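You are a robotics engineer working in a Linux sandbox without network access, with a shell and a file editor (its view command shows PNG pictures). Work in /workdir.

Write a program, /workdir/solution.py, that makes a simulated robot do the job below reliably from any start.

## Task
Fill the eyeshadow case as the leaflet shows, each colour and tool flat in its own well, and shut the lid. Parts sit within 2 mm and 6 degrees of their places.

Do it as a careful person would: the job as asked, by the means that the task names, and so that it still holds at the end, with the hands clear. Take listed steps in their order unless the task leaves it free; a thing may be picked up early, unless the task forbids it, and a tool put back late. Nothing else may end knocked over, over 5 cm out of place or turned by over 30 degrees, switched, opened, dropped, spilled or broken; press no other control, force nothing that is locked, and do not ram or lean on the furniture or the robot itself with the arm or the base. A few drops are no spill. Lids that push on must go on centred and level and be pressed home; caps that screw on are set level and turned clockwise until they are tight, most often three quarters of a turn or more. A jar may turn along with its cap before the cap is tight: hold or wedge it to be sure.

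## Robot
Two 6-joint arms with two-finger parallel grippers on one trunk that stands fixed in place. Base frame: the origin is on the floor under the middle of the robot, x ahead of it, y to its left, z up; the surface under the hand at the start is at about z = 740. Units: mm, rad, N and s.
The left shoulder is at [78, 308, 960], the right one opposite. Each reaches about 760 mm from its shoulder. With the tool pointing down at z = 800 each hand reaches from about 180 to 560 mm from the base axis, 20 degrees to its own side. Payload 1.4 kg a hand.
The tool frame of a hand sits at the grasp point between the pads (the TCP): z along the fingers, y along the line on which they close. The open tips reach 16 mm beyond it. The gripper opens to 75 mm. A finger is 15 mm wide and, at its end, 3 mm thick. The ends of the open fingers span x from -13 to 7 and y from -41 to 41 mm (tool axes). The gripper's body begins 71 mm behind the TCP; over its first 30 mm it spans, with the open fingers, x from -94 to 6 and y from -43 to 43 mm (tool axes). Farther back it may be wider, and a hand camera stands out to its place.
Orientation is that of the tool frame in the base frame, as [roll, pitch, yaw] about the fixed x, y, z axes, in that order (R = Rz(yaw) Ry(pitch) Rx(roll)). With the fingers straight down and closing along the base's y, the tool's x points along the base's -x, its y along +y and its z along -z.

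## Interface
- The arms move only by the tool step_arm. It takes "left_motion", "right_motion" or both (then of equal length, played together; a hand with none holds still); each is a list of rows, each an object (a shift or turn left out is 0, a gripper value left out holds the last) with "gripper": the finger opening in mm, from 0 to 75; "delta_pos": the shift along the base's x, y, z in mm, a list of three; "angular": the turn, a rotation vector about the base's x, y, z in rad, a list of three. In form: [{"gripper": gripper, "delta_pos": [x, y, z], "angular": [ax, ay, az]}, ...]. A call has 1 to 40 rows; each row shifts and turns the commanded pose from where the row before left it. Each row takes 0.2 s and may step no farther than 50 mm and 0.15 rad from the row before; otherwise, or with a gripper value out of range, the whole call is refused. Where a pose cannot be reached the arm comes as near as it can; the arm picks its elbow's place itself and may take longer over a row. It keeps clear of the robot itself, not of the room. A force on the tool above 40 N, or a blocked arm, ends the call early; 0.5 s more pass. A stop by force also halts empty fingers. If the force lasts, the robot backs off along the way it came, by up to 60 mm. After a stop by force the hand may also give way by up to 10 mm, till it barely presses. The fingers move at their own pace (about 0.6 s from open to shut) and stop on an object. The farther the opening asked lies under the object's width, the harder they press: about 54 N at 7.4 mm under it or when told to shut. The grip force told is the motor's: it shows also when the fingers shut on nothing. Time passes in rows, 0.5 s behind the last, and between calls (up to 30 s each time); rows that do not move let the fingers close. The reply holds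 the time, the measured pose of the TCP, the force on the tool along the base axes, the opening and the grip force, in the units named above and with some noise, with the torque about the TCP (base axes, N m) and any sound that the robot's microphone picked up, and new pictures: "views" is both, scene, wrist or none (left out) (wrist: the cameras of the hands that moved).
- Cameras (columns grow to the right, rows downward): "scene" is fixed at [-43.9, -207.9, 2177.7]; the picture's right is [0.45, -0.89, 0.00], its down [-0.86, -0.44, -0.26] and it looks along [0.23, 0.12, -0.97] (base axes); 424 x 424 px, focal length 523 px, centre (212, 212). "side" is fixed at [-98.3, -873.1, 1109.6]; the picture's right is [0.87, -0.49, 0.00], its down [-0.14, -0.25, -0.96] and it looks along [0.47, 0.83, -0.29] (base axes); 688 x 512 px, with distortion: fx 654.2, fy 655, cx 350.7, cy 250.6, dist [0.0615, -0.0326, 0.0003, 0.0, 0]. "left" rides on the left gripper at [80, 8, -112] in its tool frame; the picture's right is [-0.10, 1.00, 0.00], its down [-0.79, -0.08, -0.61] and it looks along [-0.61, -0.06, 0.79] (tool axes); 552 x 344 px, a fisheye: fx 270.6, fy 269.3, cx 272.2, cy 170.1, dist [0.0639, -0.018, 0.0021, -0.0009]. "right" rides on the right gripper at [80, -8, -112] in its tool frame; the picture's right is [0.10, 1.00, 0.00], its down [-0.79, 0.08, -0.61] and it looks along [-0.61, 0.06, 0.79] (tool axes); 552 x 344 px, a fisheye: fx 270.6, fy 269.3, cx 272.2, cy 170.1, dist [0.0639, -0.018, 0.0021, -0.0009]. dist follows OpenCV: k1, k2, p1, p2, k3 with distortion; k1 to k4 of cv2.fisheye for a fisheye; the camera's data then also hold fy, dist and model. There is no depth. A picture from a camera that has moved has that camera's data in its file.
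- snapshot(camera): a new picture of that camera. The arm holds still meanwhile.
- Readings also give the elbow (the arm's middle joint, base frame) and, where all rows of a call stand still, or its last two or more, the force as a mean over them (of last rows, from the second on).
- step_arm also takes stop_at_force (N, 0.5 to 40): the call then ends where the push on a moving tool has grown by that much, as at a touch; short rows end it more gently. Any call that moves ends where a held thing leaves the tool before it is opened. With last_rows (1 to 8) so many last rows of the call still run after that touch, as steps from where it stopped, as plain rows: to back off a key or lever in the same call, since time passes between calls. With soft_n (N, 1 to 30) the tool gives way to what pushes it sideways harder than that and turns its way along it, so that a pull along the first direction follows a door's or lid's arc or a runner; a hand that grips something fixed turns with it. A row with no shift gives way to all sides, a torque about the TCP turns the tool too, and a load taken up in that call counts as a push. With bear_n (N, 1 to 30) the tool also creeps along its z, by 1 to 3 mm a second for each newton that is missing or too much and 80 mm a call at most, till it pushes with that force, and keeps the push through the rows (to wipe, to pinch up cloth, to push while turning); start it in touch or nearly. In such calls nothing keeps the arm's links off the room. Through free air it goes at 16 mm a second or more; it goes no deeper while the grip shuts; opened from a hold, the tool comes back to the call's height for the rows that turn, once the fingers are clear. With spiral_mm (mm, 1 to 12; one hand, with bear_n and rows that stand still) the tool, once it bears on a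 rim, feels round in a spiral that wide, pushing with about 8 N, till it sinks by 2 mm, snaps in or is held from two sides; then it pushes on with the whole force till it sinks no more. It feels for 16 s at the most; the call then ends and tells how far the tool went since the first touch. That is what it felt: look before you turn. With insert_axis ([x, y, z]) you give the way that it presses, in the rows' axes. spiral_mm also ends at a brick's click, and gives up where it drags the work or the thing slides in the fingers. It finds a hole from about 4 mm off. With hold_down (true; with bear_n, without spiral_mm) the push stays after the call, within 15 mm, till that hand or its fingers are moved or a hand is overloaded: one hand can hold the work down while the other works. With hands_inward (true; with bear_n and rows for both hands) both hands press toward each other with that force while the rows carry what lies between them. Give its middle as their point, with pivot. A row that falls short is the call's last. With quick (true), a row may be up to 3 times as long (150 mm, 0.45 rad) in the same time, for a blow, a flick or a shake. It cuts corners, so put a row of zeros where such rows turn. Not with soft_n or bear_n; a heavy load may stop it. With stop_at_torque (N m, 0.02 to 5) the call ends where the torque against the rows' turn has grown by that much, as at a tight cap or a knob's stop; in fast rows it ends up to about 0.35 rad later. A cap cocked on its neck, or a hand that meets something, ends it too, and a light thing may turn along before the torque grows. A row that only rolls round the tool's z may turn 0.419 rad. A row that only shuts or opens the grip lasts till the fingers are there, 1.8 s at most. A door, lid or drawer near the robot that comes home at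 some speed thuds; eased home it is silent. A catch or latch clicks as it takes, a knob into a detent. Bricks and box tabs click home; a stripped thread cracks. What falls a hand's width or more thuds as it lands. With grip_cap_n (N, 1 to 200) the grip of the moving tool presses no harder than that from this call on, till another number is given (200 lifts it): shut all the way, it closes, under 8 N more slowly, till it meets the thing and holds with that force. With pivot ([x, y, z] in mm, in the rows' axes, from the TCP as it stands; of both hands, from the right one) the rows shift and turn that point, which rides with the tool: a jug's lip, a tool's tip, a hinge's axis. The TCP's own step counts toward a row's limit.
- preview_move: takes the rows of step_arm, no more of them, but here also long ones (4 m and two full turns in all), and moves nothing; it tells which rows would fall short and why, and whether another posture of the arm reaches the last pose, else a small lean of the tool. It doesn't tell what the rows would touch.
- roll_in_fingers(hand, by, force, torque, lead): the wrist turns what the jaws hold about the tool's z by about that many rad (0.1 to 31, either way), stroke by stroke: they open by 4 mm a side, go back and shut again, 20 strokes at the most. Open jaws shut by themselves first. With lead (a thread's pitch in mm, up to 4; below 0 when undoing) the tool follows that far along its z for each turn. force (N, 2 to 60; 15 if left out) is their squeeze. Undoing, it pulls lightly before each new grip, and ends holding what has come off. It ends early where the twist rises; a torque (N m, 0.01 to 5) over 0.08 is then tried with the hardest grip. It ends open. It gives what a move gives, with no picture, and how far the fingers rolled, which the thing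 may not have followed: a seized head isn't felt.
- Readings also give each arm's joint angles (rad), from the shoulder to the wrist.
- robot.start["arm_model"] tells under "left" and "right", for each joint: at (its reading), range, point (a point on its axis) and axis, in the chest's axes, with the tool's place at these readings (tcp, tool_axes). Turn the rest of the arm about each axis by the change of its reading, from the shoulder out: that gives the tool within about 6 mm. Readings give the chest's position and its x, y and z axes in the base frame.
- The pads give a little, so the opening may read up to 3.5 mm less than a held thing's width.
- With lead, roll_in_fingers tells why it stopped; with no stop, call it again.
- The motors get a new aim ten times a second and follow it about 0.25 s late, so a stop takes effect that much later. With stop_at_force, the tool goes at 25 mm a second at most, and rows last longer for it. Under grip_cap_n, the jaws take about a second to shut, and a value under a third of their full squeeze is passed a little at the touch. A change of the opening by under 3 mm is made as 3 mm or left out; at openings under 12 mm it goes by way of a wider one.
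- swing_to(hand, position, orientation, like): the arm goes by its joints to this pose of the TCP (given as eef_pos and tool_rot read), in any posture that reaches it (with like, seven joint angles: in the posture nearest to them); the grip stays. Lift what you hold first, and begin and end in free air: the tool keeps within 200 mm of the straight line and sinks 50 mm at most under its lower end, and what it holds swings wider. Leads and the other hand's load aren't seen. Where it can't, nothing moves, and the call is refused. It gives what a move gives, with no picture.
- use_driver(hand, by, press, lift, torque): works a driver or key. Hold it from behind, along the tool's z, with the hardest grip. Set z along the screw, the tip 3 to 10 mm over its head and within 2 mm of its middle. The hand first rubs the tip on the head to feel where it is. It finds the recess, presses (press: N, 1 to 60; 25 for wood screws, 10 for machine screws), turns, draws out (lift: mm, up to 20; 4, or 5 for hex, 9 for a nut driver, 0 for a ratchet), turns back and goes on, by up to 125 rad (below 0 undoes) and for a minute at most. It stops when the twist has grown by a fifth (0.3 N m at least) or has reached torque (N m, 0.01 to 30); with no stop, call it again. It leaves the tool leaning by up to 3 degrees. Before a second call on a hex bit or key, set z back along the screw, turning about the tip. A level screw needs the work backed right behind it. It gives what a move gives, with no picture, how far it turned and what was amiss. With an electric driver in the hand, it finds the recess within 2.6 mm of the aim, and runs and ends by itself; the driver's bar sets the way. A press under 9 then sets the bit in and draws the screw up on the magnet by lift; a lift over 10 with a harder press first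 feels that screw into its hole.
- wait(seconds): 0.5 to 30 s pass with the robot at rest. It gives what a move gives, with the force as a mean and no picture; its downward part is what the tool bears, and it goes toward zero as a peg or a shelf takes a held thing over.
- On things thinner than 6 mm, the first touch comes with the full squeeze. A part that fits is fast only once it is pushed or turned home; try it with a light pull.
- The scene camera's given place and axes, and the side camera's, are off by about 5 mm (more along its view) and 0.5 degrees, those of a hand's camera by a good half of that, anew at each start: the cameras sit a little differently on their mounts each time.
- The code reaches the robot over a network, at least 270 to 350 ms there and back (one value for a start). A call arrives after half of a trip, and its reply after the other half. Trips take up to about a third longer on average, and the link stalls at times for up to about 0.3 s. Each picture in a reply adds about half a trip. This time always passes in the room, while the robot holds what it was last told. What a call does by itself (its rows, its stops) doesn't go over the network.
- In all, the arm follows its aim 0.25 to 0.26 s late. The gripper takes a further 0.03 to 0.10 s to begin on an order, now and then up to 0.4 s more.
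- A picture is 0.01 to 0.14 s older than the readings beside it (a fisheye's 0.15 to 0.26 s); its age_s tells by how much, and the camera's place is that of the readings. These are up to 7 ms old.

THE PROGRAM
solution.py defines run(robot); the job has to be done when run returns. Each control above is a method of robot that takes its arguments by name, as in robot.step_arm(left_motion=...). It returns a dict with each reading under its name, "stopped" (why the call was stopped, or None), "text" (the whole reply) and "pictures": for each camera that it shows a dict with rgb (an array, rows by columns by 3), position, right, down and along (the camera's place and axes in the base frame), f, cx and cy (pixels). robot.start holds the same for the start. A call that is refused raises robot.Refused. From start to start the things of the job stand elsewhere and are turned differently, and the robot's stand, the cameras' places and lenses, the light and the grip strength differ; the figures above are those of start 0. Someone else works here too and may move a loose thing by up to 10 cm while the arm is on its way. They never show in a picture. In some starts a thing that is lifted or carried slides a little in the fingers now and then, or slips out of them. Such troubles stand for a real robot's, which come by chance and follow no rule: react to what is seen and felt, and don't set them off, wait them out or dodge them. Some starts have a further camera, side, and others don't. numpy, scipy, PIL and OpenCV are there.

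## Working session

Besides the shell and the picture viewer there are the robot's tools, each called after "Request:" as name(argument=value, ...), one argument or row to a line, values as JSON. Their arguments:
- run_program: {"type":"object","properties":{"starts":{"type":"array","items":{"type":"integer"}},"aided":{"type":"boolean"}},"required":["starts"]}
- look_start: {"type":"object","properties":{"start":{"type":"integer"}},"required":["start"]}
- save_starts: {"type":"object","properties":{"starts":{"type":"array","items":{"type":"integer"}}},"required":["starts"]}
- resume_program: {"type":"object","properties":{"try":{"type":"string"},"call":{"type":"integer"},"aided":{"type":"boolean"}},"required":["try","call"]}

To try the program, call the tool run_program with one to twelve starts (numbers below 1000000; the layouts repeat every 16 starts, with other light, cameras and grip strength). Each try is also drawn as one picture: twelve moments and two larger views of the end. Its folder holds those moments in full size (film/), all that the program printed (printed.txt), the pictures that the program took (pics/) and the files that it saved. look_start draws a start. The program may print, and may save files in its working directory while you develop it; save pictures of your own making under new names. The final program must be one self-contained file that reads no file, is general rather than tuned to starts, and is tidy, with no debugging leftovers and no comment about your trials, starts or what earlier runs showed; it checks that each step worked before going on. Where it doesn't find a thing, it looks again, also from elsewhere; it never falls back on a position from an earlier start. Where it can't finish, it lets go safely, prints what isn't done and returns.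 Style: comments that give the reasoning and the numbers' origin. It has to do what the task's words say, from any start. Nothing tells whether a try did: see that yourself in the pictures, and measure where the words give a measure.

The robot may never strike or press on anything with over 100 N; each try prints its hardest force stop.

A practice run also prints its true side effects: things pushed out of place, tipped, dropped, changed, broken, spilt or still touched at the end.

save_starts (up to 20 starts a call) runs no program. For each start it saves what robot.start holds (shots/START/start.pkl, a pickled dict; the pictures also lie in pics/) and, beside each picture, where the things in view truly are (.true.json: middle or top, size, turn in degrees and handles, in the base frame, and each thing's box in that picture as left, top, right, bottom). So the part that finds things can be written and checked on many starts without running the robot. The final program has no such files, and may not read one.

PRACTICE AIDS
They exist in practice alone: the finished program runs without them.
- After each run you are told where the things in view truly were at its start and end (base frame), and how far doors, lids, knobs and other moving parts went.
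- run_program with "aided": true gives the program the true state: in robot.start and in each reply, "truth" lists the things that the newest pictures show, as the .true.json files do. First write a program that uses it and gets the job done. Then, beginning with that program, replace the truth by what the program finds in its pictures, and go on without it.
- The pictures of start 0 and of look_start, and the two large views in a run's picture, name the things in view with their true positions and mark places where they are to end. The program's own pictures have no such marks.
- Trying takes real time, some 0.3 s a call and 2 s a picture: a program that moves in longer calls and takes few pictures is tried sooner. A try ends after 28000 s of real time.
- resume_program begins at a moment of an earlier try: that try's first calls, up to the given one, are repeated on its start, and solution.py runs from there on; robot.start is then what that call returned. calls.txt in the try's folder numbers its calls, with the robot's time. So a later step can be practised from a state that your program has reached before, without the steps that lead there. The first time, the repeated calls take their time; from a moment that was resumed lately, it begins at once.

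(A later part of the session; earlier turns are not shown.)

```bash
cd /workdir && python3 dev/an.py 019 82 94; grep -n -E "plan|found|put down|FAILED" runs/019_start82/log.txt | head -60
```

```text
appli  108sn |59rtrrCEsd??
brush FAILED 376sn |80r*trCPn |95r*trCPn |112r*trCPn |127r*trrCPn |144r*trCPn |159lSn |168r*trCPn |184r*trCPn |199r*trrrrCPn |218r*trCPn
penci  50sn |233rtrrrCEsd??
pearl  72sn |263rtrrCEsssdd?
champ  136sn |312rtrrCEsd?
rose  74sn |340rtrrCEsdd?
bronz  90sn |364r*rCPn |378rtrrCEsddd?
white  139sn |411l*rCPn |429ltrrrrrCEsd?
grey  43sn |451ltrrCEsd?
yello  300sn |469X*Sn |477l*Sn |488l*tbrrC(NH)n |504X*Sn |516l*tbrrrCPn |534ltrrrCEsddd?
orang  98sn |562l*rCPn |576ltrrCEsdd?
red  44sn |597ltrrCEsd?
pink  50sn |615ltrrCEssdd?
purpl  140sn |637ltrrrrrn |648l*tbrrCPn |666ltrrrrrCEsdd?
green  85sn |692l*rCPn |706ltrrCEsdd?
teal  40sn |727ltrrCEsd?
blue  46sn |745ltrrCEsdd?
brown  53sn |766ltrrCEsddd?
black  46sn |789ltrrCEsd?
brush FAILED 391s????????????????????n |827r*trCPn |843r*trCPn |858r*trCPn |874r*trCPn |889r*trCPn |905r*trCPn |920r*trCPn |936r*trrCPn |952r*trCPn |968r*trrCPn
brush FAILED 371s????????????????????n |1000r*trrCPn |1016r*trCPn |1032r*trrCPn |1048r*trCPn |1064r*trrCPn |1080r*trCPn |1096r*trCPn |1111r*trCPn |1127r*trCPn |1142r*trCPn
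1171 2945 END cpu 319.70
????????????????????
appli FAILED 401sn |59r*trCPn |74r*trrCPn |91r*trCPn |106r*trCPn |122r*trCPn |137r*trCPn |153r*trCPn |168r*trCPn |184r*trCPn |199r*trCPn
brush  63sn |217rtrrCEsdd??
penci  51sn |240rtrrCEsdd??
pearl  44sn |263rtrrCEsd?
champ  126sn |289r*rCPn |308rtrrrCEsddd?
rose  49sn |331rtrrCEssd?
bronz  55sn |356rtrrCEsd?
white  93sn |388ltrrrrCEsd?
grey  79sn |417ltbrrrrCEsd?
yello  52sn |438ltrrCEsddd?
orang  59sn |461rtrrrrCEsdd?
red  365sn |535r*brrrrrn |552l*brrCPn |571l*rCPn |585ltrrrCEsdd?
pink  51sn |607ltrrrCEsdd?
purpl  61sn |628rtrrrrrCEsdd?
green  159sn |655r*rrrrrn |667r*rrrrrn |682r*rrCPn |697rtrrrCEsd?
teal  166sn |735l*brCPn |752ltrrrCEsdd?
blue  47sn |774ltrrCEsdd?
brown  47sn |795ltrrrrCEsd?
black  114sn |820l*rCPn |835rtrrrrCEsdd?
appli FAILED 373s????????????????????n |875r*trCPn |891r*trCPn |906r*trCPn |922r*trCPn |937r*trCPn |953r*trCPn |968r*trCPn |984r*trCPn |999r*trCPn |1015r*trCPn
appli FAILED 410s?????????????????????n |1049r*trrrCPn |1066r*trrrrCPn |1085r*trCPn |1100r*trCPn |1116r*trrCPn |1132r*trrCPn |1149r*trCPn |1164r*trCPn |1180r*trCPn |1195r*trrrCPn
1228 3062 END cpu 321.34
????????????????????
22:59 215 found applicator [ 130.38 -236.41    6.25] [-0.  0.  1.] -2.30 True 1.01
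23:59 215 plan applicator 2.18 (right (-1 24) 1.35) True
49:80 269 found brush [ 175.2  -236.08    6.37] [-0.  0.  1.] -2.30 True 1.36
50:80 269 plan brush 13.49 (right (1 0) 6.12) False
59:88 292 put down [  23.   -189.     10.48] [-0.25 -0.06  0.97] 2.00
63:95 311 found brush [  21.91 -189.79    0.68] [0. 0. 1.] -7.60 True 1.30
64:95 311 plan brush 12.85 (right (1 0) 0.00) False
74:104 330 put down [  23.   -189.      1.97] [ 0. -0.  1.] 1.02
78:112 347 found brush [  21.22 -190.07    0.42] [0. 0. 1.] -7.60 True 1.44
79:112 347 plan brush 19.58 (right (1 24) 0.48) False
88:120 366 put down [  23.  -189.     1.9] [ 0. -0.  1.] 1.24
92:127 380 found brush [  27.46 -188.61    0.54] [0. 0. 1.] -7.60 True 1.50
93:127 380 plan brush 26.86 (right (1 0) 0.00) False
104:136 400 put down [  23.   -189.      1.77] [ 0. -0.  1.] 0.97
108:144 417 found brush [  18.83 -191.48    0.11] [0. 0. 1.] -7.60 True 1.42
109:144 417 plan brush 33.75 (right (1 24) 0.48) False
118:152 435 put down [ -61.   -189.      1.67] [-0.  0.  1.] 1.35
122:159 451 found brush [ -59.86 -189.34    0.75] [0. 0. 1.] -7.60 True 1.39
123:159 451 plan brush 17.52 (left (1 35) 10.25) True
128:168 499 found brush [ -70.9 -180.7    0.4] [0. 0. 1.] -7.60 True 2.15
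129:168 499 plan brush 37.17 (right (1 0) 0.00) False
138:176 518 put down [ -40.   -189.      1.81] [ 0. -0.  1.] 1.14
142:184 535 found brush [ -39.23 -189.59    0.34] [0. 0. 1.] -7.60 True 1.67
143:184 535 plan brush 42.95 (right (1 0) 0.00) False
152:192 553 put down [ -40.  -189.     1.9] [ 0. -0.  1.] 1.10
156:199 569 found brush [ -40.64 -190.15    0.3 ] [0. 0. 1.] -7.60 True 1.56
157:199 569 plan brush 49.70 (right (1 24) 0.48) False
172:210 596 put down [ -40.   -189.      1.57] [-0.  0.  1.] 1.25
176:218 612 found brush [ -41.25 -189.8     0.52] [0. 0. 1.] -7.60 True 1.53
177:218 612 plan brush 56.92 (right (1 0) 0.00) False
186:226 629 put down [ -40.   -189.      2.06] [-0.  0.  1.] 1.12
189:231 640 FAILED brush the brush does not go into its well
191:233 644 found pencil [  85.17 -236.8     6.31] [ 0. -0.  1.] -2.30 True 1.00
192:233 644 plan pencil 1.22 (right (-1 12) 0.58) True
224:263 714 found pearl [  41.42 -268.93    1.23] [0. 0. 1.] -7.60 True 2.42
225:263 714 plan pearl 2.55 (right (1 27) 0.68) True
269:312 859 found champagne [  49.01 -322.67    1.44] [0. 0. 1.] -7.60 True 4.63
270:312 859 plan champagne 1.42 (right (1 14) 0.22) True
298:340 930 found rose [ -34.34 -269.7     1.48] [ 0. -0.  1.] -7.60 True 3.56
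299:340 930 plan rose 1.08 (right (3 0) 0.18) True
329:364 984 found bronze [-121.42  -13.59   -1.4 ] [-0.37  0.03  0.93] -19.60 False 1.94
330:364 984 plan bronze 9.60 (right (1 -10) 2.22) False
336:371 999 put down [ -40.   -273.      2.53] [ 0.   -0.01  1.  ] 1.29
340:378 1017 found bronze [ -39.14 -272.41    0.96] [0. 0. 1.] -7.60 True 2.25
341:378 1017 plan bronze 0.87 (right (1 7) 0.07) True
378:411 1108 found white [164.93 355.08  -6.05] [-0.02  0.49  0.87] -19.60 False 2.82
379:411 1108 plan white 7.98 (left (0 -30) 0.60) False
385:419 1124 put down [ 44.   294.     4.59] [-0.19 -0.18  0.97] 1.37
391:429 1157 found white [ 48.22 300.12   1.37] [0.01 0.   1.  ] -7.60 True 1.38
392:429 1157 plan white 1.04 (left (0 -10) 0.12) True
422:451 1207 found grey [187.75 221.03   1.37] [-0.  0.  1.] -7.60 True 1.81
423:451 1207 plan grey 1.77 (left (0 27) 0.70) True
447:469 1251 found yellow [320.54 250.42 -10.61] [0. 0. 1.] -19.60 True 1.73
448:469 1251 plan yellow inf None False
453:477 1294 found yellow [316.73 249.71 -10.63] [-0.  0.  1.] -19.60 True 2.35
454:477 1294 plan yellow 16.29 (left (0 47) 8.56) False
461:488 1350 found yellow [266.59 254.84 -10.62] [ 0. -0.  1.] -19.60 True 2.22
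462:488 1350 plan yellow 9.04 (left (0 43) 1.64) False
476:504 1392 found yellow [319.08 238.25 -10.61] [ 0. -0.  1.] -19.60 True 1.70
477:504 1392 plan yellow inf None False
```

```bash
cd /workdir && sed -n 1,66p runs/019_start82/log.txt | cut -c1-600; echo; sed -n 1,36p runs/019_start94/log.txt | cut -c1-600
```

```text
3 6 station [448.  -20.  759.6] 0.01 ([282. -24.   0.] 0.13) 0.94
22 54 calibrated left 0.90 [-18.01  10.25  -1.3   -0.11   0.6    2.06   2.79   0.98   0.2   -0.79  -0.9   -0.52   2.16   1.69  -7.67  -0.04  -0.34  -0.18]
22 54 note ((blue -1 340 1 0 1.6) (red -92 271 1 0 3.4) (pink 78 185 1 0 1.7) (teal 72 250 1 0 1.8) (brown -34 281 1 0 2.0) (black 18 243 1 0 2.9) (champagne -12 598 1 98 4.5) (bronze -121 -9 -1 23 4.2))
22 54 note ((blue -2 340 1 0 1.8) (teal 71 250 1 0 2.3) (black 18 243 1 0 2.8) (bronze -121 -12 -1 24 3.0))
22 54 note ((purple 199 167 1 0 2.2) (champagne 218 148 -2 22 3.9) (bronze -121 -13 -2 20 3.6))
22 54 note ((purple 200 168 1 0 1.6) (pearl 258 181 9 80 3.0) (bronze -122 -14 -2 20 1.9) (white -106 178 6 100 4.0) (white -112 180 -6 99 4.4))
22 54 note ((black 19 243 1 0 2.5) (teal 72 250 1 0 1.5) (blue -3 335 6 102 2.5) (brown -35 276 7 80 3.1) (pearl 292 -184 3 73 4.5) (applicator 131 -235 6 0 3.1))
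24 86 note ((purple 201 169 1 0 2.2) (white 163 353 -6 102 2.6) (white 183 222 6 91 3.2))
26 94 note ((brown -36 281 1 0 2.1) (teal 70 251 1 0 2.3) (blue -3 340 1 0 2.1) (black 17 244 1 0 2.6) (red -93 270 1 0 2.1) (bronze -122 -11 -2 22 3.5) (green -121 178 -4 42 2.4))
28 103 note ((black 17 243 1 0 3.2) (teal 71 250 1 0 1.9) (pink 76 184 1 0 1.8) (purple 195 168 1 0 3.0) (bronze -122 -11 -2 21 2.5) (white 177 218 6 102 3.6))
48 156 calibrated right 0.89 [-8.57 17.03 -1.05 -0.21 -0.2   1.55 -2.44 -2.66  2.54 -0.22 -0.57 -0.44  0.7  -0.16  2.37  0.1   0.23  0.14]
48 156 note ((champagne 48 -321 1 0 2.8) (pearl 40 -269 2 0 2.4) (rose -34 -270 1 0 3.1))
48 156 note ((champagne 48 -321 1 0 2.3) (rose -34 -269 1 0 2.4) (pearl 40 -268 1 0 2.8) (bronze -122 -13 -2 21 2.9) (champagne 230 -144 -7 15 4.6))
48 156 note ((bronze -121 -13 -2 22 2.5) (champagne 205 -161 6 17 2.2))
48 156 note ((metal -85 16 16 42 4.0) (bronze -122 -12 -2 20 2.6) (champagne -188 -37 7 45 4.9))
48 156 note ((pink 79 182 1 0 3.3) (champagne 49 -320 1 0 2.0) (pearl 41 -268 1 0 1.5) (rose -33 -270 1 0 1.7) (pencil 86 -237 6 0 1.7))
50 182 note ((brush 175 -237 7 0 1.8))
52 190 note ((pearl 38 -269 1 0 2.7) (rose -36 -270 2 0 2.2) (bronze -123 -14 -2 21 3.2) (rose -38 -607 -6 16 4.7) (applicator 121 -237 11 7 4.5))
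54 198 note ((rose -35 -269 1 0 1.8) (champagne 46 -319 1 0 2.4) (pearl 39 -268 1 0 2.3) (green -121 177 -4 44 2.8) (bronze -122 -14 -2 22 3.0) (champagne -168 -100 2 56 3.9) (applicator 118 -234 14 12 2.3) (brush 161 -233 13 10 2.8) (pencil 76 -235 13 10 1.9))
57 208 note ((applicator 131 -237 7 0 1.1) (brush 175 -237 7 0 1.8) (pencil 86 -237 6 0 1.0))
59 215 note ((pearl 43 -269 2 0 4.6) (applicator 130 -236 6 0 1.0) (brush 175 -236 6 0 1.2) (pencil 85 -237 6 0 1.0))
59 215 found applicator [ 130.38 -236.41    6.25] [-0.  0.  1.] -2.30 True 1.01
59 215 plan applicator 2.18 (right (-1 24) 1.35) True
61 226 sight [ 129.68 -236.41    6.2 ] [ 0.42 -4.03 -0.  ] [ 0.05 -0.   -0.46] 0.95 -0.25
62 230   settle [-3.62 -0.7  -3.49] [ 0.26 -2.06 -8.16 -1.09 -4.41 -3.68] [  5.  24.   8. -31.   7.   6.] [ 0.  1.  1. -1.  0.  0.]
62 230 touch [-3.53 -1.06 -3.49]
62 230 sight [ 130.1  -240.44    6.2 ] [0.21 2.52 0.01] [ 0.49 -0.    0.04] 0.95 -0.14
63 232 sight [ 130.31 -237.92    6.2 ] [0.42 2.86 0.01] [ 0.24 -0.    0.21] 0.96 0.14
63 232 round it [-6.44  4.05 -4.45]
64 234   settle [-0.62 -0.15 -0.63] [-0.13  1.63 -5.3   3.68 -1.4   0.21] [ 5. 16.  3. -7.  9. 10.] [ 0.  1.  1. -1.  0.  0.]
64 234 round it [ 0.32 -1.17 -0.63]
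65 236 closed 7.80 48.30
66 238 held [0.97 0.15 9.39] [-0.38  0.   -0.93] moved [-0.15  1.2   0.01] [ 1.89 -0.    0.07] grow 0.09 1.00
69 245 trim [-0.26 -1.56 -0.28  0.18  0.08  0.06  0.45  0.48 -0.02] 0.88
69 245 held [0.94 0.1  9.15] [-0.38 -0.   -0.92] moved [-0.1  -0.02  0.25] [-0.3  -0.04 -0.22] grow 0.34 1.00
69 245 entry applicator 0.85 5.60 [-0.  1.  0.] 9.00
70 249   settle [-0.09  0.49 -0.55] [-1.92 -2.76  3.4  -2.37 -3.21 -3.01] [  2.  15.  12. -17.   4.   5.] [ 0.  1.  1. -1.  0.  0.]
70 249    off [-4.38] 0.39 -0.18 sunk 0.37 [-0.19 -0.04 -0.09] tips 1.56
71 252    off [4.24] -0.58 -0.79 sunk 0 [ 1.75 -0.11  0.22] tips 1.20
72 253 trim [-0.28  1.02 -0.31  0.26  0.1   0.08  0.51  0.71 -0.03] 0.83
72 253 held [0.59 0.37 9.08] [-0.36 -0.   -0.93] moved [-0.37  0.32  0.15] [1.08 0.02 0.1 ] grow 0.48 1.00
72 253    off [2.88] -0.48 -0.86 sunk 0 [ 2.71 -0.14  0.69] tips 0.99
75 258 trim [-0.54  0.15  0.02  0.48  0.13  0.09  0.46  0.73 -0.02] 0.84
75 258 sits? applicator 1 1.12 [0.45 1.03 0.68] [ 0.   -0.97] 0.65 0.98
78 264 trim [ 2.06 -0.63 -0.58 -0.27  0.01  0.03  0.46  0.63 -0.12] 0.84
78 264 sits? applicator 2 0.71 [0.24 0.01 1.  ] [ 0.02 -1.54] 0.15 1.00
78 264 DONE applicator
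80 269 note ((brush 175 -236 6 0 1.4))
80 269 found brush [ 175.2  -236.08    6.37] [-0.  0.  1.] -2.30 True 1.36
80 269 plan brush 13.49 (right (1 0) 6.12) False
82 278 sight [ 173.89 -236.08    6.17] [ 0.09 -0.11 -0.01] [ 0.29 -0.    0.04] 0.83 -0.03
83 282   settle [ 1.19  2.9  -3.1 ] [ -5.17 -12.08  11.3   -0.64   0.69  -0.89] [  4.  16.   3. -26.  10.   8.] [ 0.  1. -0. -1.  0.  0.]
83 282 touch [ 0.89  3.01 -3.1 ]
83 282 sight [ 173.98 -236.19    6.16] [ 0.65 -0.62 -0.01] [ 0.32 -0.    0.06] 0.89 0.02
84 283 sight [ 174.64 -236.81    6.15] [0.05 2.66 0.01] [-0.35  0.    0.06] 0.93 0.10
84 283 round it [-0.97  0.3   0.  ]
85 286 closed 8.10 48.00
86 287 held [-1.06  0.41  6.03] [ 0.06 -0.   -1.  ] moved [ 0.43 -1.64  0.03] [-3.12 -0.01 -0.79] grow 0.22 1.00
88 292 put down [  23.   -189.     10.48] [-0.25 -0.06  0.97] 2.00
90 300   settle [-0.76 -0.36 -4.66] [ 1.17 -9.66 -3.8  10.42  0.13 -2.54] [  5.  14.  10. -11.  11.   9.] [ 0.  1.  1. -1.  0.  0.]
93 306 note ((brush 24 -189 1 0 1.4))
95 311 note ((pearl 41 -268 2 0 1.8) (rose -33 -269 1 0 2.1) (brush 22 -190 1 0 1.3) (pencil 85 -237 6 0 1.3))
95 311 found brush [  21.91 -189.79    0.68] [0. 0. 1.] -7.60 True 1.30
95 311 plan brush 12.85 (right (1 0) 0.00) False
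97 317 not still [-0.57 -0.14 -1.  ]
98 318 sight [  21.91 -189.79    0.68] [ 1.47 -0.03 -0.01] [-0.1   0.37 -0.22] 1.00 -0.08

3 6 station [ 394.  -104.   759.6] 0.00 ([286. -88.   0.] 0.18) 0.96
22 53 calibrated left 0.91 [-11.72  -7.47   0.45   0.23   0.68  -0.12   3.11   0.45   0.71   0.04  -0.49  -0.35  -1.35  -1.75   5.46  -0.34   0.4   -0.13]
22 53 note ((yellow 132 227 1 0 2.1) (blue -97 187 1 0 2.5) (orange -108 33 1 0 2.5) (purple 113 176 1 0 1.8) (brown 33 235 1 0 1.8) (pink -32 293 1 0 2.6))
22 53 note ((white 86 323 1 0 2.2) (yellow 131 226 1 0 2.3) (bronze -63 -211 2 0 2.8) (orange -109 32 1 0 2.0) (champagne -122 -140 -2 21 2.8) (brown 32 235 1 0 2.5) (grey 242 277 -7 103 3.2))
22 53 note ((orange -110 30 1 0 2.7))
22 53 note ((blue -98 187 1 0 2.4) (orange -109 31 1 0 3.4) (pearl 255 117 8 88 3.7))
22 53 note ((yellow 132 225 1 0 1.4) (orange -109 32 1 0 2.2) (white 86 323 1 0 1.7) (brown 32 235 1 0 1.5) (champagne 224 236 0 93 3.6) (grey 227 268 2 2 2.1) (champagne 151 366 -3 16 4.1))
24 84 note ((yellow 136 226 1 0 1.6) (purple 116 174 1 0 1.9) (grey 248 279 -6 99 2.6))
26 93 note ((blue -99 187 1 0 1.7) (purple 111 177 1 0 2.1) (white 85 325 1 0 1.8) (orange -110 32 1 0 2.8) (brown 32 236 1 0 2.0) (champagne -123 -140 -2 21 3.2) (pink -34 294 1 0 2.0))
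28 100 note ((yellow 131 226 1 0 2.3) (brown 32 235 1 0 2.1) (white 86 323 1 0 2.2) (purple 112 175 1 0 1.9) (orange -110 32 1 0 2.9) (grey 249 277 -11 0 2.7) (green -119 -67 -5 83 2.4) (champagne -129 -122 6 42 3.0) (black -82 84 19 83 4.2) (metal -102 23 17 102 4.5))
48 157 calibrated right 0.89 [-3.58 -3.27 -2.9   0.14  0.06  1.5  -2.61 -1.16 -0.06 -0.23 -0.79 -0.42 -1.97  0.83  1.94 -0.15 -0.17 -0.  ]
48 157 note ((bronze -61 -214 2 0 3.0) (pearl -8 -315 1 0 3.1) (rose 82 -314 1 0 2.5))
48 157 note ((orange -109 32 1 0 2.2) (bronze -62 -214 1 0 2.5) (green -119 -68 -4 64 2.1) (pearl -10 -314 1 0 2.8) (rose 80 -313 1 0 2.9))
48 157 note ((blue -99 191 1 0 2.1) (orange -110 32 1 0 2.4) (champagne -153 19 7 101 4.3))
48 157 note ((orange -110 32 1 0 2.9) (champagne -123 -143 -1 22 3.4) (white -113 -66 -6 92 3.9))
48 157 note ((bronze -62 -215 2 0 2.1) (pearl -9 -315 1 1 1.7) (rose 82 -314 1 0 2.1))
50 186 note ((brush 176 -235 7 0 1.7))
52 193 note ((pearl -10 -315 1 0 2.3) (orange -110 31 1 0 2.6) (rose 79 -314 1 0 2.1) (bronze -63 -214 1 0 2.4))
54 202 note ((blue -98 186 1 0 2.3) (orange -109 30 1 0 1.8) (pearl -9 -314 1 0 3.1) (bronze -62 -215 1 0 2.0) (rose 81 -313 1 0 3.2) (green -119 -69 -4 51 2.8) (champagne -164 -88 4 71 4.6) (champagne -123 -144 0 29 3.4) (applicator 121 -234 13 10 2.4) (brush 164 -234 12 9 2.9) (pencil 78 -235 12 9 2.0))
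57 211 note ((champagne 224 -260 -6 18 4.2) (applicator 132 -236 6 0 1.0) (brush 177 -236 6 0 2.2) (pencil 87 -236 7 0 0.9))
59 218 note ((rose 85 -315 1 0 1.7) (rose 128 -222 14 87 4.4) (applicator 131 -235 10 6 1.0) (brush 175 -235 10 5 1.5))
59 218 found applicator [ 131.99 -236.69    5.93] [ 0. -0.  1.] -2.30 True 0.89
59 218 plan applicator 7.68 (right (1 12) 0.49) False
61 223 sight [ 131.99 -236.69    5.93] [-0.23 -0.19 -0.01] [ 0.46  0.   -0.21] 1.00 -0.03
62 227   settle [-2.47  2.14 -2.18] [-5.22 -3.16 -3.41 -2.64 -2.73 -0.44] [  5.  25.  14. -31.   7.   6.] [ 0.  1.  1. -1.  0.  0.]
62 227 touch [-2.25  2.37 -2.18]
62 227 sight [ 131.76 -236.88    5.91] [ 0.07 -0.57 -0.01] [ 0.34 -0.    0.01] 1.00 0.01
63 228 sight [ 131.83 -237.46    5.91] [ 0.42  2.5  -0.01] [ 0.31 -0.    0.51] 0.89 -0.06
63 228 round it [-0.46 -2.75  0.  ]
64 230 closed 7.90 43.50
65 231 held [-0.31  0.4   4.12] [-0.17  0.   -0.99] moved [ 0.41 -1.89  0.02] [-2.06  0.   -0.41] grow 0.10 0.96
67 235 put down [  23.   -189.     10.48] [0.26 0.   0.97] 1.70
69 243   settle [ 1.7  -0.18 -4.37] [ -0.07 -17.79  11.97   2.79  -1.55  -0.5 ] [  5.   7.  -2. -18.  10.   9.] [ 0.  1. -0. -1.  0.  0.]
72 249 note ((applicator 20 -189 1 0 0.9))
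74 254 note ((bronze -61 -215 2 0 1.4) (applicator 20 -190 0 0 1.0))
74 254 found applicator [  19.91 -190.09    0.32] [0. 0. 1.] -7.60 True 0.97
```

```bash
cd /workdir && cat dev/t_far.py dev/lib.py dev/devtail.py; cat dev/p3_arm.py
```

```text
from lib import *
sys.path.insert(0,'..')
from tr import truth
class FakeRobot: pass
def setup(s):
    S=pickle.load(open(f'../shots/{s}/start.pkl','rb')); r=FakeRobot(); r.start=S; j=Job(r)
    p,yaw,leaf,sc=find_station(S['pictures']['scene'])
    for a in j.arms: a.origin,a.yaw=p,yaw
    j.room=Room(leaf,[a.base() for a in j.arms]); T=truth(s); F={}
    for n,t in T.items():
        n=n.replace(' eyeshadow pan','').replace('deep ','').replace(' pan',''); c=turn([0,0,-yaw])@(np.array(t['centre'])-p); c[2]+=.5
        if t['tilt']>3: continue
        f=Fit.__new__(Fit); f.shape=SHAPE[n]; f.R=turn([0,0,rad(t['yaw'])-yaw]); f.floor=BOARD_Z if c[2]>-10 else TABLE_Z; f.p=np.r_[c[:2],f.floor+9]; f.flat=True; f.name=n; f.tilt=0; F[n]=f
    return j,F
if __name__=='__main__':
  for s in range(16):
    j,F=setup(s)
    for n,f in F.items():
        a=min(j.arms,key=lambda a:np.linalg.norm((f.p-a.base())[:2])); r=np.linalg.norm((f.p-a.base())[:2])
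        if r>615:
            c=min([g.cost for g in grips(j.room,a,f)],default=np.inf)
            print(s,n,f.p.round(),'r',round(r),'bearing',round(np.degrees(a.bearing(f.p))),'edge',round(float(outside(f.p,*BOARD))),'leaflet gap',round(float(j.room.fixed(f.p))),'grip',round(c,1))
import glob,os,pickle,sys,time
HERE=os.path.dirname(os.path.abspath(__file__))
SRC=''.join(open(f).read() for f in sorted(glob.glob(HERE+'/p[0-9]_*.py')))
SRC+=open(HERE+'/devtail.py').read()
open('/tmp/sol.py','w').write(SRC)
exec(compile(SRC,'/tmp/sol.py','exec'))
from mont import mont
np.set_printoptions(suppress=True,precision=2,linewidth=220)
def gam(rgb,s=1,g=.65): return cv2.resize((255*(np.clip(rgb,0,255)/255)**g).astype('u1'),None,fx=s,fy=s,interpolation=cv2.INTER_CUBIC)
def dots(im,uv,s=1,c=(0,255,0),r=1):
    for q in np.reshape(uv,(-1,2)):
        if np.abs(q).max()<5000: cv2.circle(im,tuple(np.round((q+.5)*s-.5).astype(int).tolist()),r,c,-1)
    return im
def loadviews():
    O=pickle.load(open(HERE+'/views.pkl','rb')); out={}
    for k,(o,e,V) in O.items():
        out[k]=[]
        for d in V:
            v=View.__new__(View); v.__dict__.update(d); v.rgb=v.rgb.astype('f4'); v.grey=v.rgb.mean(2); out[k].append(v)
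    return out
def ortho(V,z,x0,x1,y0,y1,res):
    X,Y=np.meshgrid(np.arange(x1,x0,-res),np.arange(y1,y0,-res),indexing='ij'); P=np.stack([X,Y,X*0+z],-1); im=np.zeros(P.shape,'f4'); best=np.full(X.shape,1e9)
    for v in V:
        uv=v.pixel(P); d=np.linalg.norm(P-v.p,axis=-1)**2/(v.p[2]-z); ok=v.shows(uv,8)&(d<best)&(np.linalg.norm(uv-v.c,axis=-1)<290); im[ok]=v.sample(v.rgb,uv)[ok]; best[ok]=d[ok]
    return im
def grid(im,x1,y1,res,step=50,c=(255,0,0)):
    for x in range(int(x1//step*step),int(x1-im.shape[0]*res),-step):
        cv2.putText(im,str(x),(2,int((x1-x)/res)-2),0,.4,c)
        for y in range(int(y1//step*step),int(y1-im.shape[1]*res),-step): cv2.drawMarker(im,(int(round((y1-y)/res)),int(round((x1-x)/res))),c,0,7)
    for y in range(int(y1//step*step),int(y1-im.shape[1]*res),-step): cv2.putText(im,str(y),(int((y1-y)/res),12),0,.4,c)
    return im
def loadrun(d):
    """views of a run by call, with arms"""
    from PIL import Image
    d='/workdir/runs/'+d; r=pickle.load(open(d+'/rec.pkl','rb'))
    arms={h:Arm(h,r['start']) for h in HANDS}
    fs=sorted([f for f in os.listdir(d+'/pics') if f.endswith(('left.png','right.png')) and not f.startswith('000')],key=lambda f:int(f.split('_')[0]))
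    if len(fs)!=len(r['views']):
        import json
        keep=[]; k=0
        for v in r['views']:
            while np.abs(np.array(json.load(open(d+'/pics/'+fs[k][:-3]+'json'))['position'])-v['meta']['position']).max()>1e-3: k+=1
            keep.append(fs[k]); k+=1
        fs=keep
    for a in arms.values(): a.origin,a.yaw=r['origin'],r['yaw']; a.learnt=r['learnt'][a.name]; a.errors=a.learnt.copy()
    idx={v['call']:(v,f) for v,f in zip(r['views'],fs)}
    def get(call,learnt=True):
        v,f=idx[call]; a=arms[v['hand']]; a.errors=a.learnt.copy() if learnt else v['errors'].copy()
        a.q=v['q']; a.width=v['width']; a.board=v['board']
        w=View(dict(v['meta'],rgb=np.array(Image.open(d+'/pics/'+f).convert('RGB')))); w.q,w.width,w.board,w.call=v['q'],v['width'],v['board'],call
        a.place(w); case.p,case.R=v.get('case',(np.zeros(3),np.eye(3))); return a,w
    return r,get,list(idx)
def well_dots():
    out=[]
    for n,w in WELL.items():
        if SHAPE[n].round: out+=[w*[1,1,0]+14.43*heading(a) for a in np.arange(24)*np.pi/12]
        else: out+=[w*[1,1,0]+[x,y,0] for x in (-14.85,14.85) for y in np.linspace(-25.5,25.5,9)]+[w*[1,1,0]+[x,y,0] for y in (-25.5,25.5) for x in np.linspace(-14.85,14.85,7)]
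    return np.array(out)

# ---- development recorder
import pickle as _pk, traceback as _tb, time as _tm
np.set_printoptions(suppress=True,precision=2,linewidth=250)
_S=dict(n=0,t=0,views=[],f=None,truth={})
def _fmt(a):
    if isinstance(a,(float,np.floating)): return f'{a:.2f}'
    if isinstance(a,(list,tuple)): return '('+' '.join(_fmt(x) for x in a)+')'
    return str(a)
def LOG(*a):
    if _S['f']: _S['f'].write(f"{_S['n']} {_S['t']:.0f} "+' '.join(_fmt(x) for x in a)+'\n'); _S['f'].flush()
class _Rec:
    def __init__(s,r): s._r=r; s.start=r.start; s.Refused=r.Refused
    def __getattr__(s,k):
        f=getattr(s._r,k)
        def g(**kw):
            if _S['t']>globals().get('CAP',1500): raise KeyboardInterrupt('CAP')
            r=f(**kw); _S['n']+=1; _S['t']=r.get('time_s',_S['t'])
            for h in HANDS:
                if h+'_contact_force' in r: _S[h+'F']=np.round(r[h+'_contact_force'])
            for t in r.get('truth') or []: _S['truth'][t['name']]=t
            odd=[l for l in r['text'].split('\n') if l.strip() and not l.startswith(('left_','right_','chest','time_s','left joints allow','right joints allow','stops so far','truth'))]
            if odd and k!='snapshot': LOG('TEXT',[l[:260] for l in odd])
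            return r
        return g
_view=Arm.view
def _v(self,pic):
    v=_view(self,pic); v.call=_S['n']; v.hand=self.name; _S['views'].append(dict(call=_S['n'],hand=self.name,q=v.q,width=v.width,errors=self.errors.copy(),learnt=self.learnt.copy(),board=v.board,case=(case.p.copy(),case.R.copy()),filled=list(_S['job'].room.filled),meta={k:x for k,x in pic.items() if k!='rgb'})); return v
Arm.view=_v
_init=Mover.__init__
def _i(self,robot): _init(self,robot); _S['job']=self
Mover.__init__=_i
_run=run
def run(robot):
    _S['f']=open('log.txt','w'); t=_tm.process_time()
    try: (globals().get('experiment') or _run)(_Rec(robot))
    except KeyboardInterrupt: LOG('CAP'); print('cap')
    except Exception: LOG(_tb.format_exc()); print(_tb.format_exc()[-500:])
    LOG('END cpu',_tm.process_time()-t)
    j=_S['job']; st={k:v for k,v in robot.start.items() if k!='pictures'}
    _pk.dump(dict(start=st,views=_S['views'],origin=j.arms[0].origin,yaw=j.arms[0].yaw,leaflet=j.room.leaflet if j.room else None,learnt={a.name:a.learnt for a in j.arms},truth=_S['truth']),open('rec.pkl','wb'))
def which(robot):
    "layout number, dev only"
    import sys; sys.path.insert(0,'/workdir')
    best=(1e9,-1)
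    for s in range(16):
        st=_pk.load(open(f'/workdir/shots/{s}/start.pkl','rb'))
        best=min(best,(np.abs(np.array(st['left_eef_pos'])-robot.start['left_eef_pos']).sum()+np.abs(np.array(st['right_eef_pos'])-robot.start['right_eef_pos']).sum(),s))
    return best[1]
def station_only(j,hands,survey=False):
    for arm in j.arms: j.park(arm)
    p,yaw,leaflet,score=find_station(j.robot.snapshot(camera="scene")["pictures"]["scene"])
    for arm in j.arms: arm.origin,arm.yaw=p,yaw
    j.room=Room(leaflet,[arm.base() for arm in j.arms])
    for k in hands: j.calibrate(j.arms[k])


# ---------------------------------------------------------------- an arm and its camera

class Arm:
    """An arm's readings and what has been learnt of where it truly is.

    The unknowns, with their likely size: the case's place and yaw as this arm sees it, the zero errors of five
    joints (the swivel's is part of the case's place), the sag of three, and the camera's shift and turn on its
    mount. Angles are in 0.01 rad, so that all are of one order.
    """
    SPREAD = np.array([15, 15, 4, 5] + [2, 2, 4, 4, 4] + [1, 1, 1] + [2.5] * 3 + [0.4] * 3)
    PLAY = np.array([2.5, 0, 0, 0, 1.5, 1.5]) * 1e-3
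    FRICTION = np.array([7, 16, 15, 13, 9, 9]) * 1e-3  # rad by which each joint trails its aim
    STIFFNESS = np.array([75, 75, 75, 10, 10, 10]) * 1e3  # N mm per rad between aim and joint
    # The readings give the camera's place only roughly rounded; this is their mean (place, turn in degrees).
    MOUNT = {"left": ([80.1, 7.9, -112.8], [-28.43, -31.38, 91.77]),
             "right": ([80.0, -7.9, -112.9], [-30.56, -27.72, 81.10])}

    def __init__(self, name, start):
        self.name, self.side = name, 1 if name == "left" else -1
        self.chain = Chain(start["arm_model"][name], np.array(start["chest position"]), np.array(start["chest axes"]))
        self.origin, self.yaw = np.zeros(3), 0.0
        self.errors = np.zeros(len(self.SPREAD))
        self.learnt = self.errors.copy()
        self.board, self.lens = np.full(3, 128.0), None  # the board's colour as last seen, and any one view
        self.lag = np.array([-self.FRICTION, self.FRICTION])
        self.motors = None
        self.read(start)
        self.command, self.opening = self.chain.forward(self.q), min(self.width, 75.0)
        self.adrift = True  # the robot's own idea of the command may differ by some millimetres
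        self.steps = 0  # rows since the two were last made to agree
        self.refused = []  # postures that the robot would not take

    def read(self, reply):
        R = Rotation.from_euler("xyz", reply[self.name + "_tool_rot"]).as_matrix()
        motors = self.chain.inverse(np.array(reply[self.name + "_eef_pos"], float), R)[0]
        # A link stays behind until its motor has crossed the play.
        self.q = motors if self.motors is None else np.clip(self.q, motors - self.PLAY, motors + self.PLAY)
        self.motors = motors
        self.width, self.squeeze = float(reply[self.name + "_grip_width"]), float(reply[self.name + "_grip_force"])

    def bend(self, q, errors):
        """True less read joint angles: the zero errors, and sag that grows with each link's lever."""
        links = np.cumsum(((q - self.chain.at) * self.chain.sense + self.chain.zero)[1:4])
        levers = np.cumsum((np.sin(links) * [0.5, 0.5, 0.5])[::-1])[::-1]
        return 0.01 * np.r_[0, errors[4:7] + errors[9:12] * levers, errors[7:9]]

    def pose(self, q=None, errors=None):
        """The tool's true place and axes."""
        q, errors = self.q if q is None else q, self.errors if errors is None else errors
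        p, R = self.chain.forward(q + self.bend(q, errors))
        back = turn([0, 0, -self.yaw - 0.01 * errors[3]])
        return back @ (p - self.origin - errors[:3]), back @ R

    def joints(self, p, R):
        """The readings at which the tool has this pose, and the reach to spare there."""
        forth = turn([0, 0, self.yaw + 0.01 * self.errors[3]])
        q, spare = self.chain.inverse(forth @ p + self.origin + self.errors[:3], forth @ R)
        return q - self.bend(q - self.bend(q, self.errors), self.errors), spare

    def mount(self, errors=None):
        errors = self.errors if errors is None else errors
        place, turned = self.MOUNT[self.name]
        return place + errors[12:15], turn(0.01 * errors[15:18]) @ turn(rad(turned))

    def camera(self, q, errors=None):
        (p, R), (place, axes) = self.pose(q, errors), self.mount(errors)
        return p + R @ place, R @ axes

    def view(self, picture):
        """A picture just taken, with its camera's true place and the gripper masked."""
        view = View(picture)
        view.q, view.width = self.q.copy(), self.width
        self.place(view)
        board = board_colour(view)
        view.board = self.board = self.board if board is None else board
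        return view

    def place(self, view, margin=3):
        view.p, view.R = self.camera(view.q)
        view.hidden[:] = 0
        shapes = [np.array([[7, y, z] for y in (-48, 0, 48) for z in (-100, -57)])]
        for side in (-1, 1):
            inner, outer, rear, knee, heel, pad = finger_corners(view.width, side)
            down = np.array([0, side * 7, -18])
            shapes += [[inner, outer, rear, knee, (rear + pad) / 2],
                       [knee, (rear + pad) / 2, pad, pad + [-20, 0, -22], heel, heel + down, heel + [0, 0, -50]]]
        for shape in shapes:
            uv = view.pixel(np.array(shape), *self.mount())
            cv2.fillConvexPoly(view.hidden, cv2.convexHull(np.round(uv).astype(np.int32)), 1)
        view.hidden = cv2.dilate(view.hidden, np.ones((2 * margin + 1,) * 2, np.uint8))

    def calibrate(self, case_views, finger_views, reaches):
        """Fit the unknowns to the case's outline and to the fingers' own; gives the share of the first that fits."""
        for reach in reaches:
            fingers, cases = [], []
            for view in finger_views:
                view.p, view.R = self.mount()
                view.hidden[:] = 0
                fingers.append((view, *find_steps(view, finger_outline(view.width), min(reach, 3))))
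            for view in case_views:
                self.place(view)
                cases.append((view, *find_steps(view, case_outline(view.p), reach)))

            def misfit(errors):
                # The joints' play blurs the case's evidence, the fingers' is sharp: it is weighted fourfold.
                mount = self.mount(errors)
                return np.concatenate(
                    [((v.pixel(X, *self.camera(v.q, errors)) - uv) * n).sum(1) for v, X, uv, n in cases]
                    + [4 * ((v.pixel(X, *mount) - uv) * n).sum(1) for v, X, uv, n in fingers])

            self.errors = solve(misfit, self.errors, self.SPREAD, 4.0, max(1.5, reach / 4), rounds=1)
        hits = (np.abs(misfit(self.errors)[:sum(len(c[1]) for c in cases)]) < 1.5).sum()
        return hits / max(1, sum(v.shows(v.pixel(case_outline(v.p)[:, 0]), 6).sum() for v in case_views))

    def trim(self, view, empty):
        """Fit the case's place, and the arm's last errors, to the edges of the case and of these wells in one picture.

        Gives the view relative to the case, or None if the case is not about there.
        """
        spread = np.array([3, 3, 1.5, 0.8, 0.15, 0.15, 0.45, 0.45, 0.25])

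        def state(x):
            return case.p + np.r_[x[:2], 0], case.R @ turn(0.01 * x[2] * UP), self.learnt + np.r_[0, 0, x[3], 0, x[4:], np.zeros(9)]

        def eye(x):
            at, axes, errors = state(x)
            p, R = self.camera(view.q, errors)
            return (p - at) @ axes, axes.T @ R

        def attempt(reaches):
            x = np.zeros(len(spread))
            for reach in reaches:
                near.p, near.R = eye(x)
                edge = np.concatenate([case_outline(near.p)] + [well_outline(near.p, name) for name in empty if reach < 4])
                X, uv, n = find_steps(near, edge, reach)
                x = solve(lambda x: ((near.pixel(X, *eye(x)) - uv) * n).sum(1), x, spread, 1.0, max(0.5, reach / 6), rounds=1)
            hits = (np.abs(((near.pixel(X, *eye(x)) - uv) * n).sum(1)) < 1).sum()
            return hits / max(near.shows(near.pixel(edge[:, 0]), 6).sum(), 30), x

        # A wide search may lock on to the bright things just inside the edge, a narrow one may miss the edge.
        near = copy.copy(view)
        support, x = max(map(attempt, ((5, 3, 2.5), (8, 5, 3, 2.5), (14, 7, 3, 2.5))), key=lambda found: found[0])
        near.p, near.R = eye(x)
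        LOG('trim', x, support) #DEV
        if support < 0.5:
            return None
        case.p, case.R, self.errors = state(x)
        view.p, view.R = self.camera(view.q)
        return near

    def base(self):
        return turn([0, 0, -self.yaw - 0.01 * self.errors[3]]) @ (self.chain.base - self.origin - self.errors[:3])

    def bearing(self, p):
        return np.arctan2(*(p - self.base())[1::-1])

    def leeway(self, q):
        """How far the hand is from where the robot, going by its readings, would refuse to take it.

        That is the plate on which the arms stand, their swivels and the post between them (sizes by preview_move).
        """
        p, R = self.chain.forward(q)
        x, y, z = (p + HAND @ R.T).T
        bx, by, bz = self.chain.base
        plate = outside(np.c_[x - bx, z - bz], np.array([-300, -300]), np.array([116, -58]))
        return min(plate.min(), np.hypot(x - bx, np.abs(y) - abs(by)).min() - 80, np.hypot(x, y).min() - 50)

    def effort(self, p, R):
        """How awkward a pose is: infinite out of reach, growing near the ends of the reach and of the joints."""
        q, spare = self.joints(p, R)
        room = np.minimum(q - self.chain.range[:, 0], self.chain.range[:, 1] - q).min()
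        if spare < 2 or room < 0.06 or any(np.abs(q - bad).max() < 0.1 for bad in self.refused):
            return np.inf
        leeway = self.leeway(q) if (turn(self.yaw * UP) @ p + self.origin)[0] < 380 else np.inf
        ends = np.maximum(0, 1 - np.array([spare / 40, room / 0.4, leeway / 30])) ** 2 @ [5, 3, 6]
        return ends + 0.15 * q[5] ** 2 + (np.arccos(np.clip(-R[2, 2], -1, 1)) / 0.6) ** 2 if leeway > 7 else np.inf

    def nearest(self, p, R):
        """Joints for a pose, drawn in toward the base as far as the reach demands."""
        for _ in range(4):
            q, spare = self.joints(p, R)
            if spare >= 1.5:
                break
            p = p - (2 - spare) * 1.1 * heading(self.bearing(p))
        return np.clip(q, self.chain.range[:, 0] + 0.03, self.chain.range[:, 1] - 0.03)

    def lead(self, change, share=1.0):
        """How far beyond a goal the aim must lie for friction to let each joint get there."""
        return share * np.where(change > 0, self.lag[1] + self.PLAY, self.lag[0] - self.PLAY) * np.tanh(np.abs(change) / 0.002)

    def levers(self, point):
        """How a point that rides with the tool moves with each joint, in mm per rad."""
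        p, R = self.pose()
        moved = [self.pose(self.q + 1e-4 * e) for e in np.eye(6)]
        return np.array([at + axes @ ((point - p) @ R) - point for at, axes in moved]) / 1e-4

    def rows(self, aims, opening):
        """Pairs of a row of step_arm and the pose that it commands, along these aims and within a row's limits.

        The robot drops steps of a small fraction of a millimetre, so these are saved up for a later row.
        """
        low = self.chain.range[:, 0] + [0.02, 0.02, 0.06, 0.02, 0.02, 0.02]
        last, (at, axes), pairs = self.aim, self.command, []
        for goal in np.clip(aims, low, self.chain.range[:, 1] - 0.02):
            p, R = self.chain.forward(goal)
            count = max(np.linalg.norm(p - at) / 47, np.linalg.norm(turn_of(R @ axes.T)) / 0.14)
            for last in np.linspace(last, goal, 2 if count <= 1 else int(1.5 * count) + 2)[1:]:
                p, R = self.chain.forward(last)
                shift, turned = (p - at).round(1), turn_of(R @ axes.T).round(3)
                shift, turned = shift * (np.abs(shift).max() > 0.45), turned * (np.abs(turned).max() > 0.0025)
                at, axes = at + shift, turn(turned) @ axes
                pairs.append(({"delta_pos": shift.tolist(), "angular": turned.tolist(), "gripper": opening}, (at, axes)))
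        return pairs

    @property
    def aim(self):
        return self.chain.inverse(*self.command)[0]

    def paced(self, corners, speed):
        """Aims along a polygon in joint space, starting and ending gently; `speed` is the top one in mm a row."""
        fine = np.concatenate([np.linspace(a, b, 8, endpoint=False) for a, b in zip([self.aim, *corners], corners)] + [corners[-1:]])
        poses = [self.chain.forward(q) for q in fine]
        steps = [max(np.linalg.norm(b[0] - a[0]) / speed, np.linalg.norm(turn_of(b[1] @ a[1].T)) / min(0.13, speed / 150), 1e-6)
                 for a, b in zip(poses, poses[1:])]
        way = np.r_[0, np.cumsum(steps)]
        count = int(np.ceil(way[-1] + min(3, 2 * np.sqrt(way[-1]))))
        pace = np.minimum(np.minimum(np.arange(count), np.arange(count)[::-1]) + 0.5, 3)
        marks = np.cumsum(pace) / pace.sum() * way[-1]
        return np.array([np.interp(marks, way, joint) for joint in fine.T]).T

    def find_fingers(self, view):
        """Slide the mount till the fingers' outline lies on that in the picture, then fit it."""
        edge, best = finger_outline(view.width), (-np.inf, None)
        for dx in np.arange(-9, 9.1, 1.5):
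            for dy in np.arange(-8, 8.1):
                self.errors[12:14] = dx, dy
                view.p, view.R = self.mount()
                uv, n = across(view, edge)
                contrast = view.sample(view.grey, uv + 2 * n) - view.sample(view.grey, uv - 2 * n)
                best = max(best, (np.minimum(contrast, 40).sum(), (dx, dy)))
        self.errors[12:14] = best[1]
        self.calibrate([], [view], (3, 3))

    def find_case(self, view, span):
        """Shift and turn the case till its outline has dark inside and light outside."""
        self.place(view, 6)
        outline = [(cv2.GaussianBlur(view.grey, (0, 0), 2), case_outline(view.p)[::2])]
        shift, yaw, _ = match(view, outline, around(0, span, 4), around(0, span, 4), around(0, span / 400, 0.02), 5)
        self.errors[:3] += turn([0, 0, self.yaw + 0.01 * self.errors[3]]) @ shift
        self.errors[3] += 100 * yaw
```

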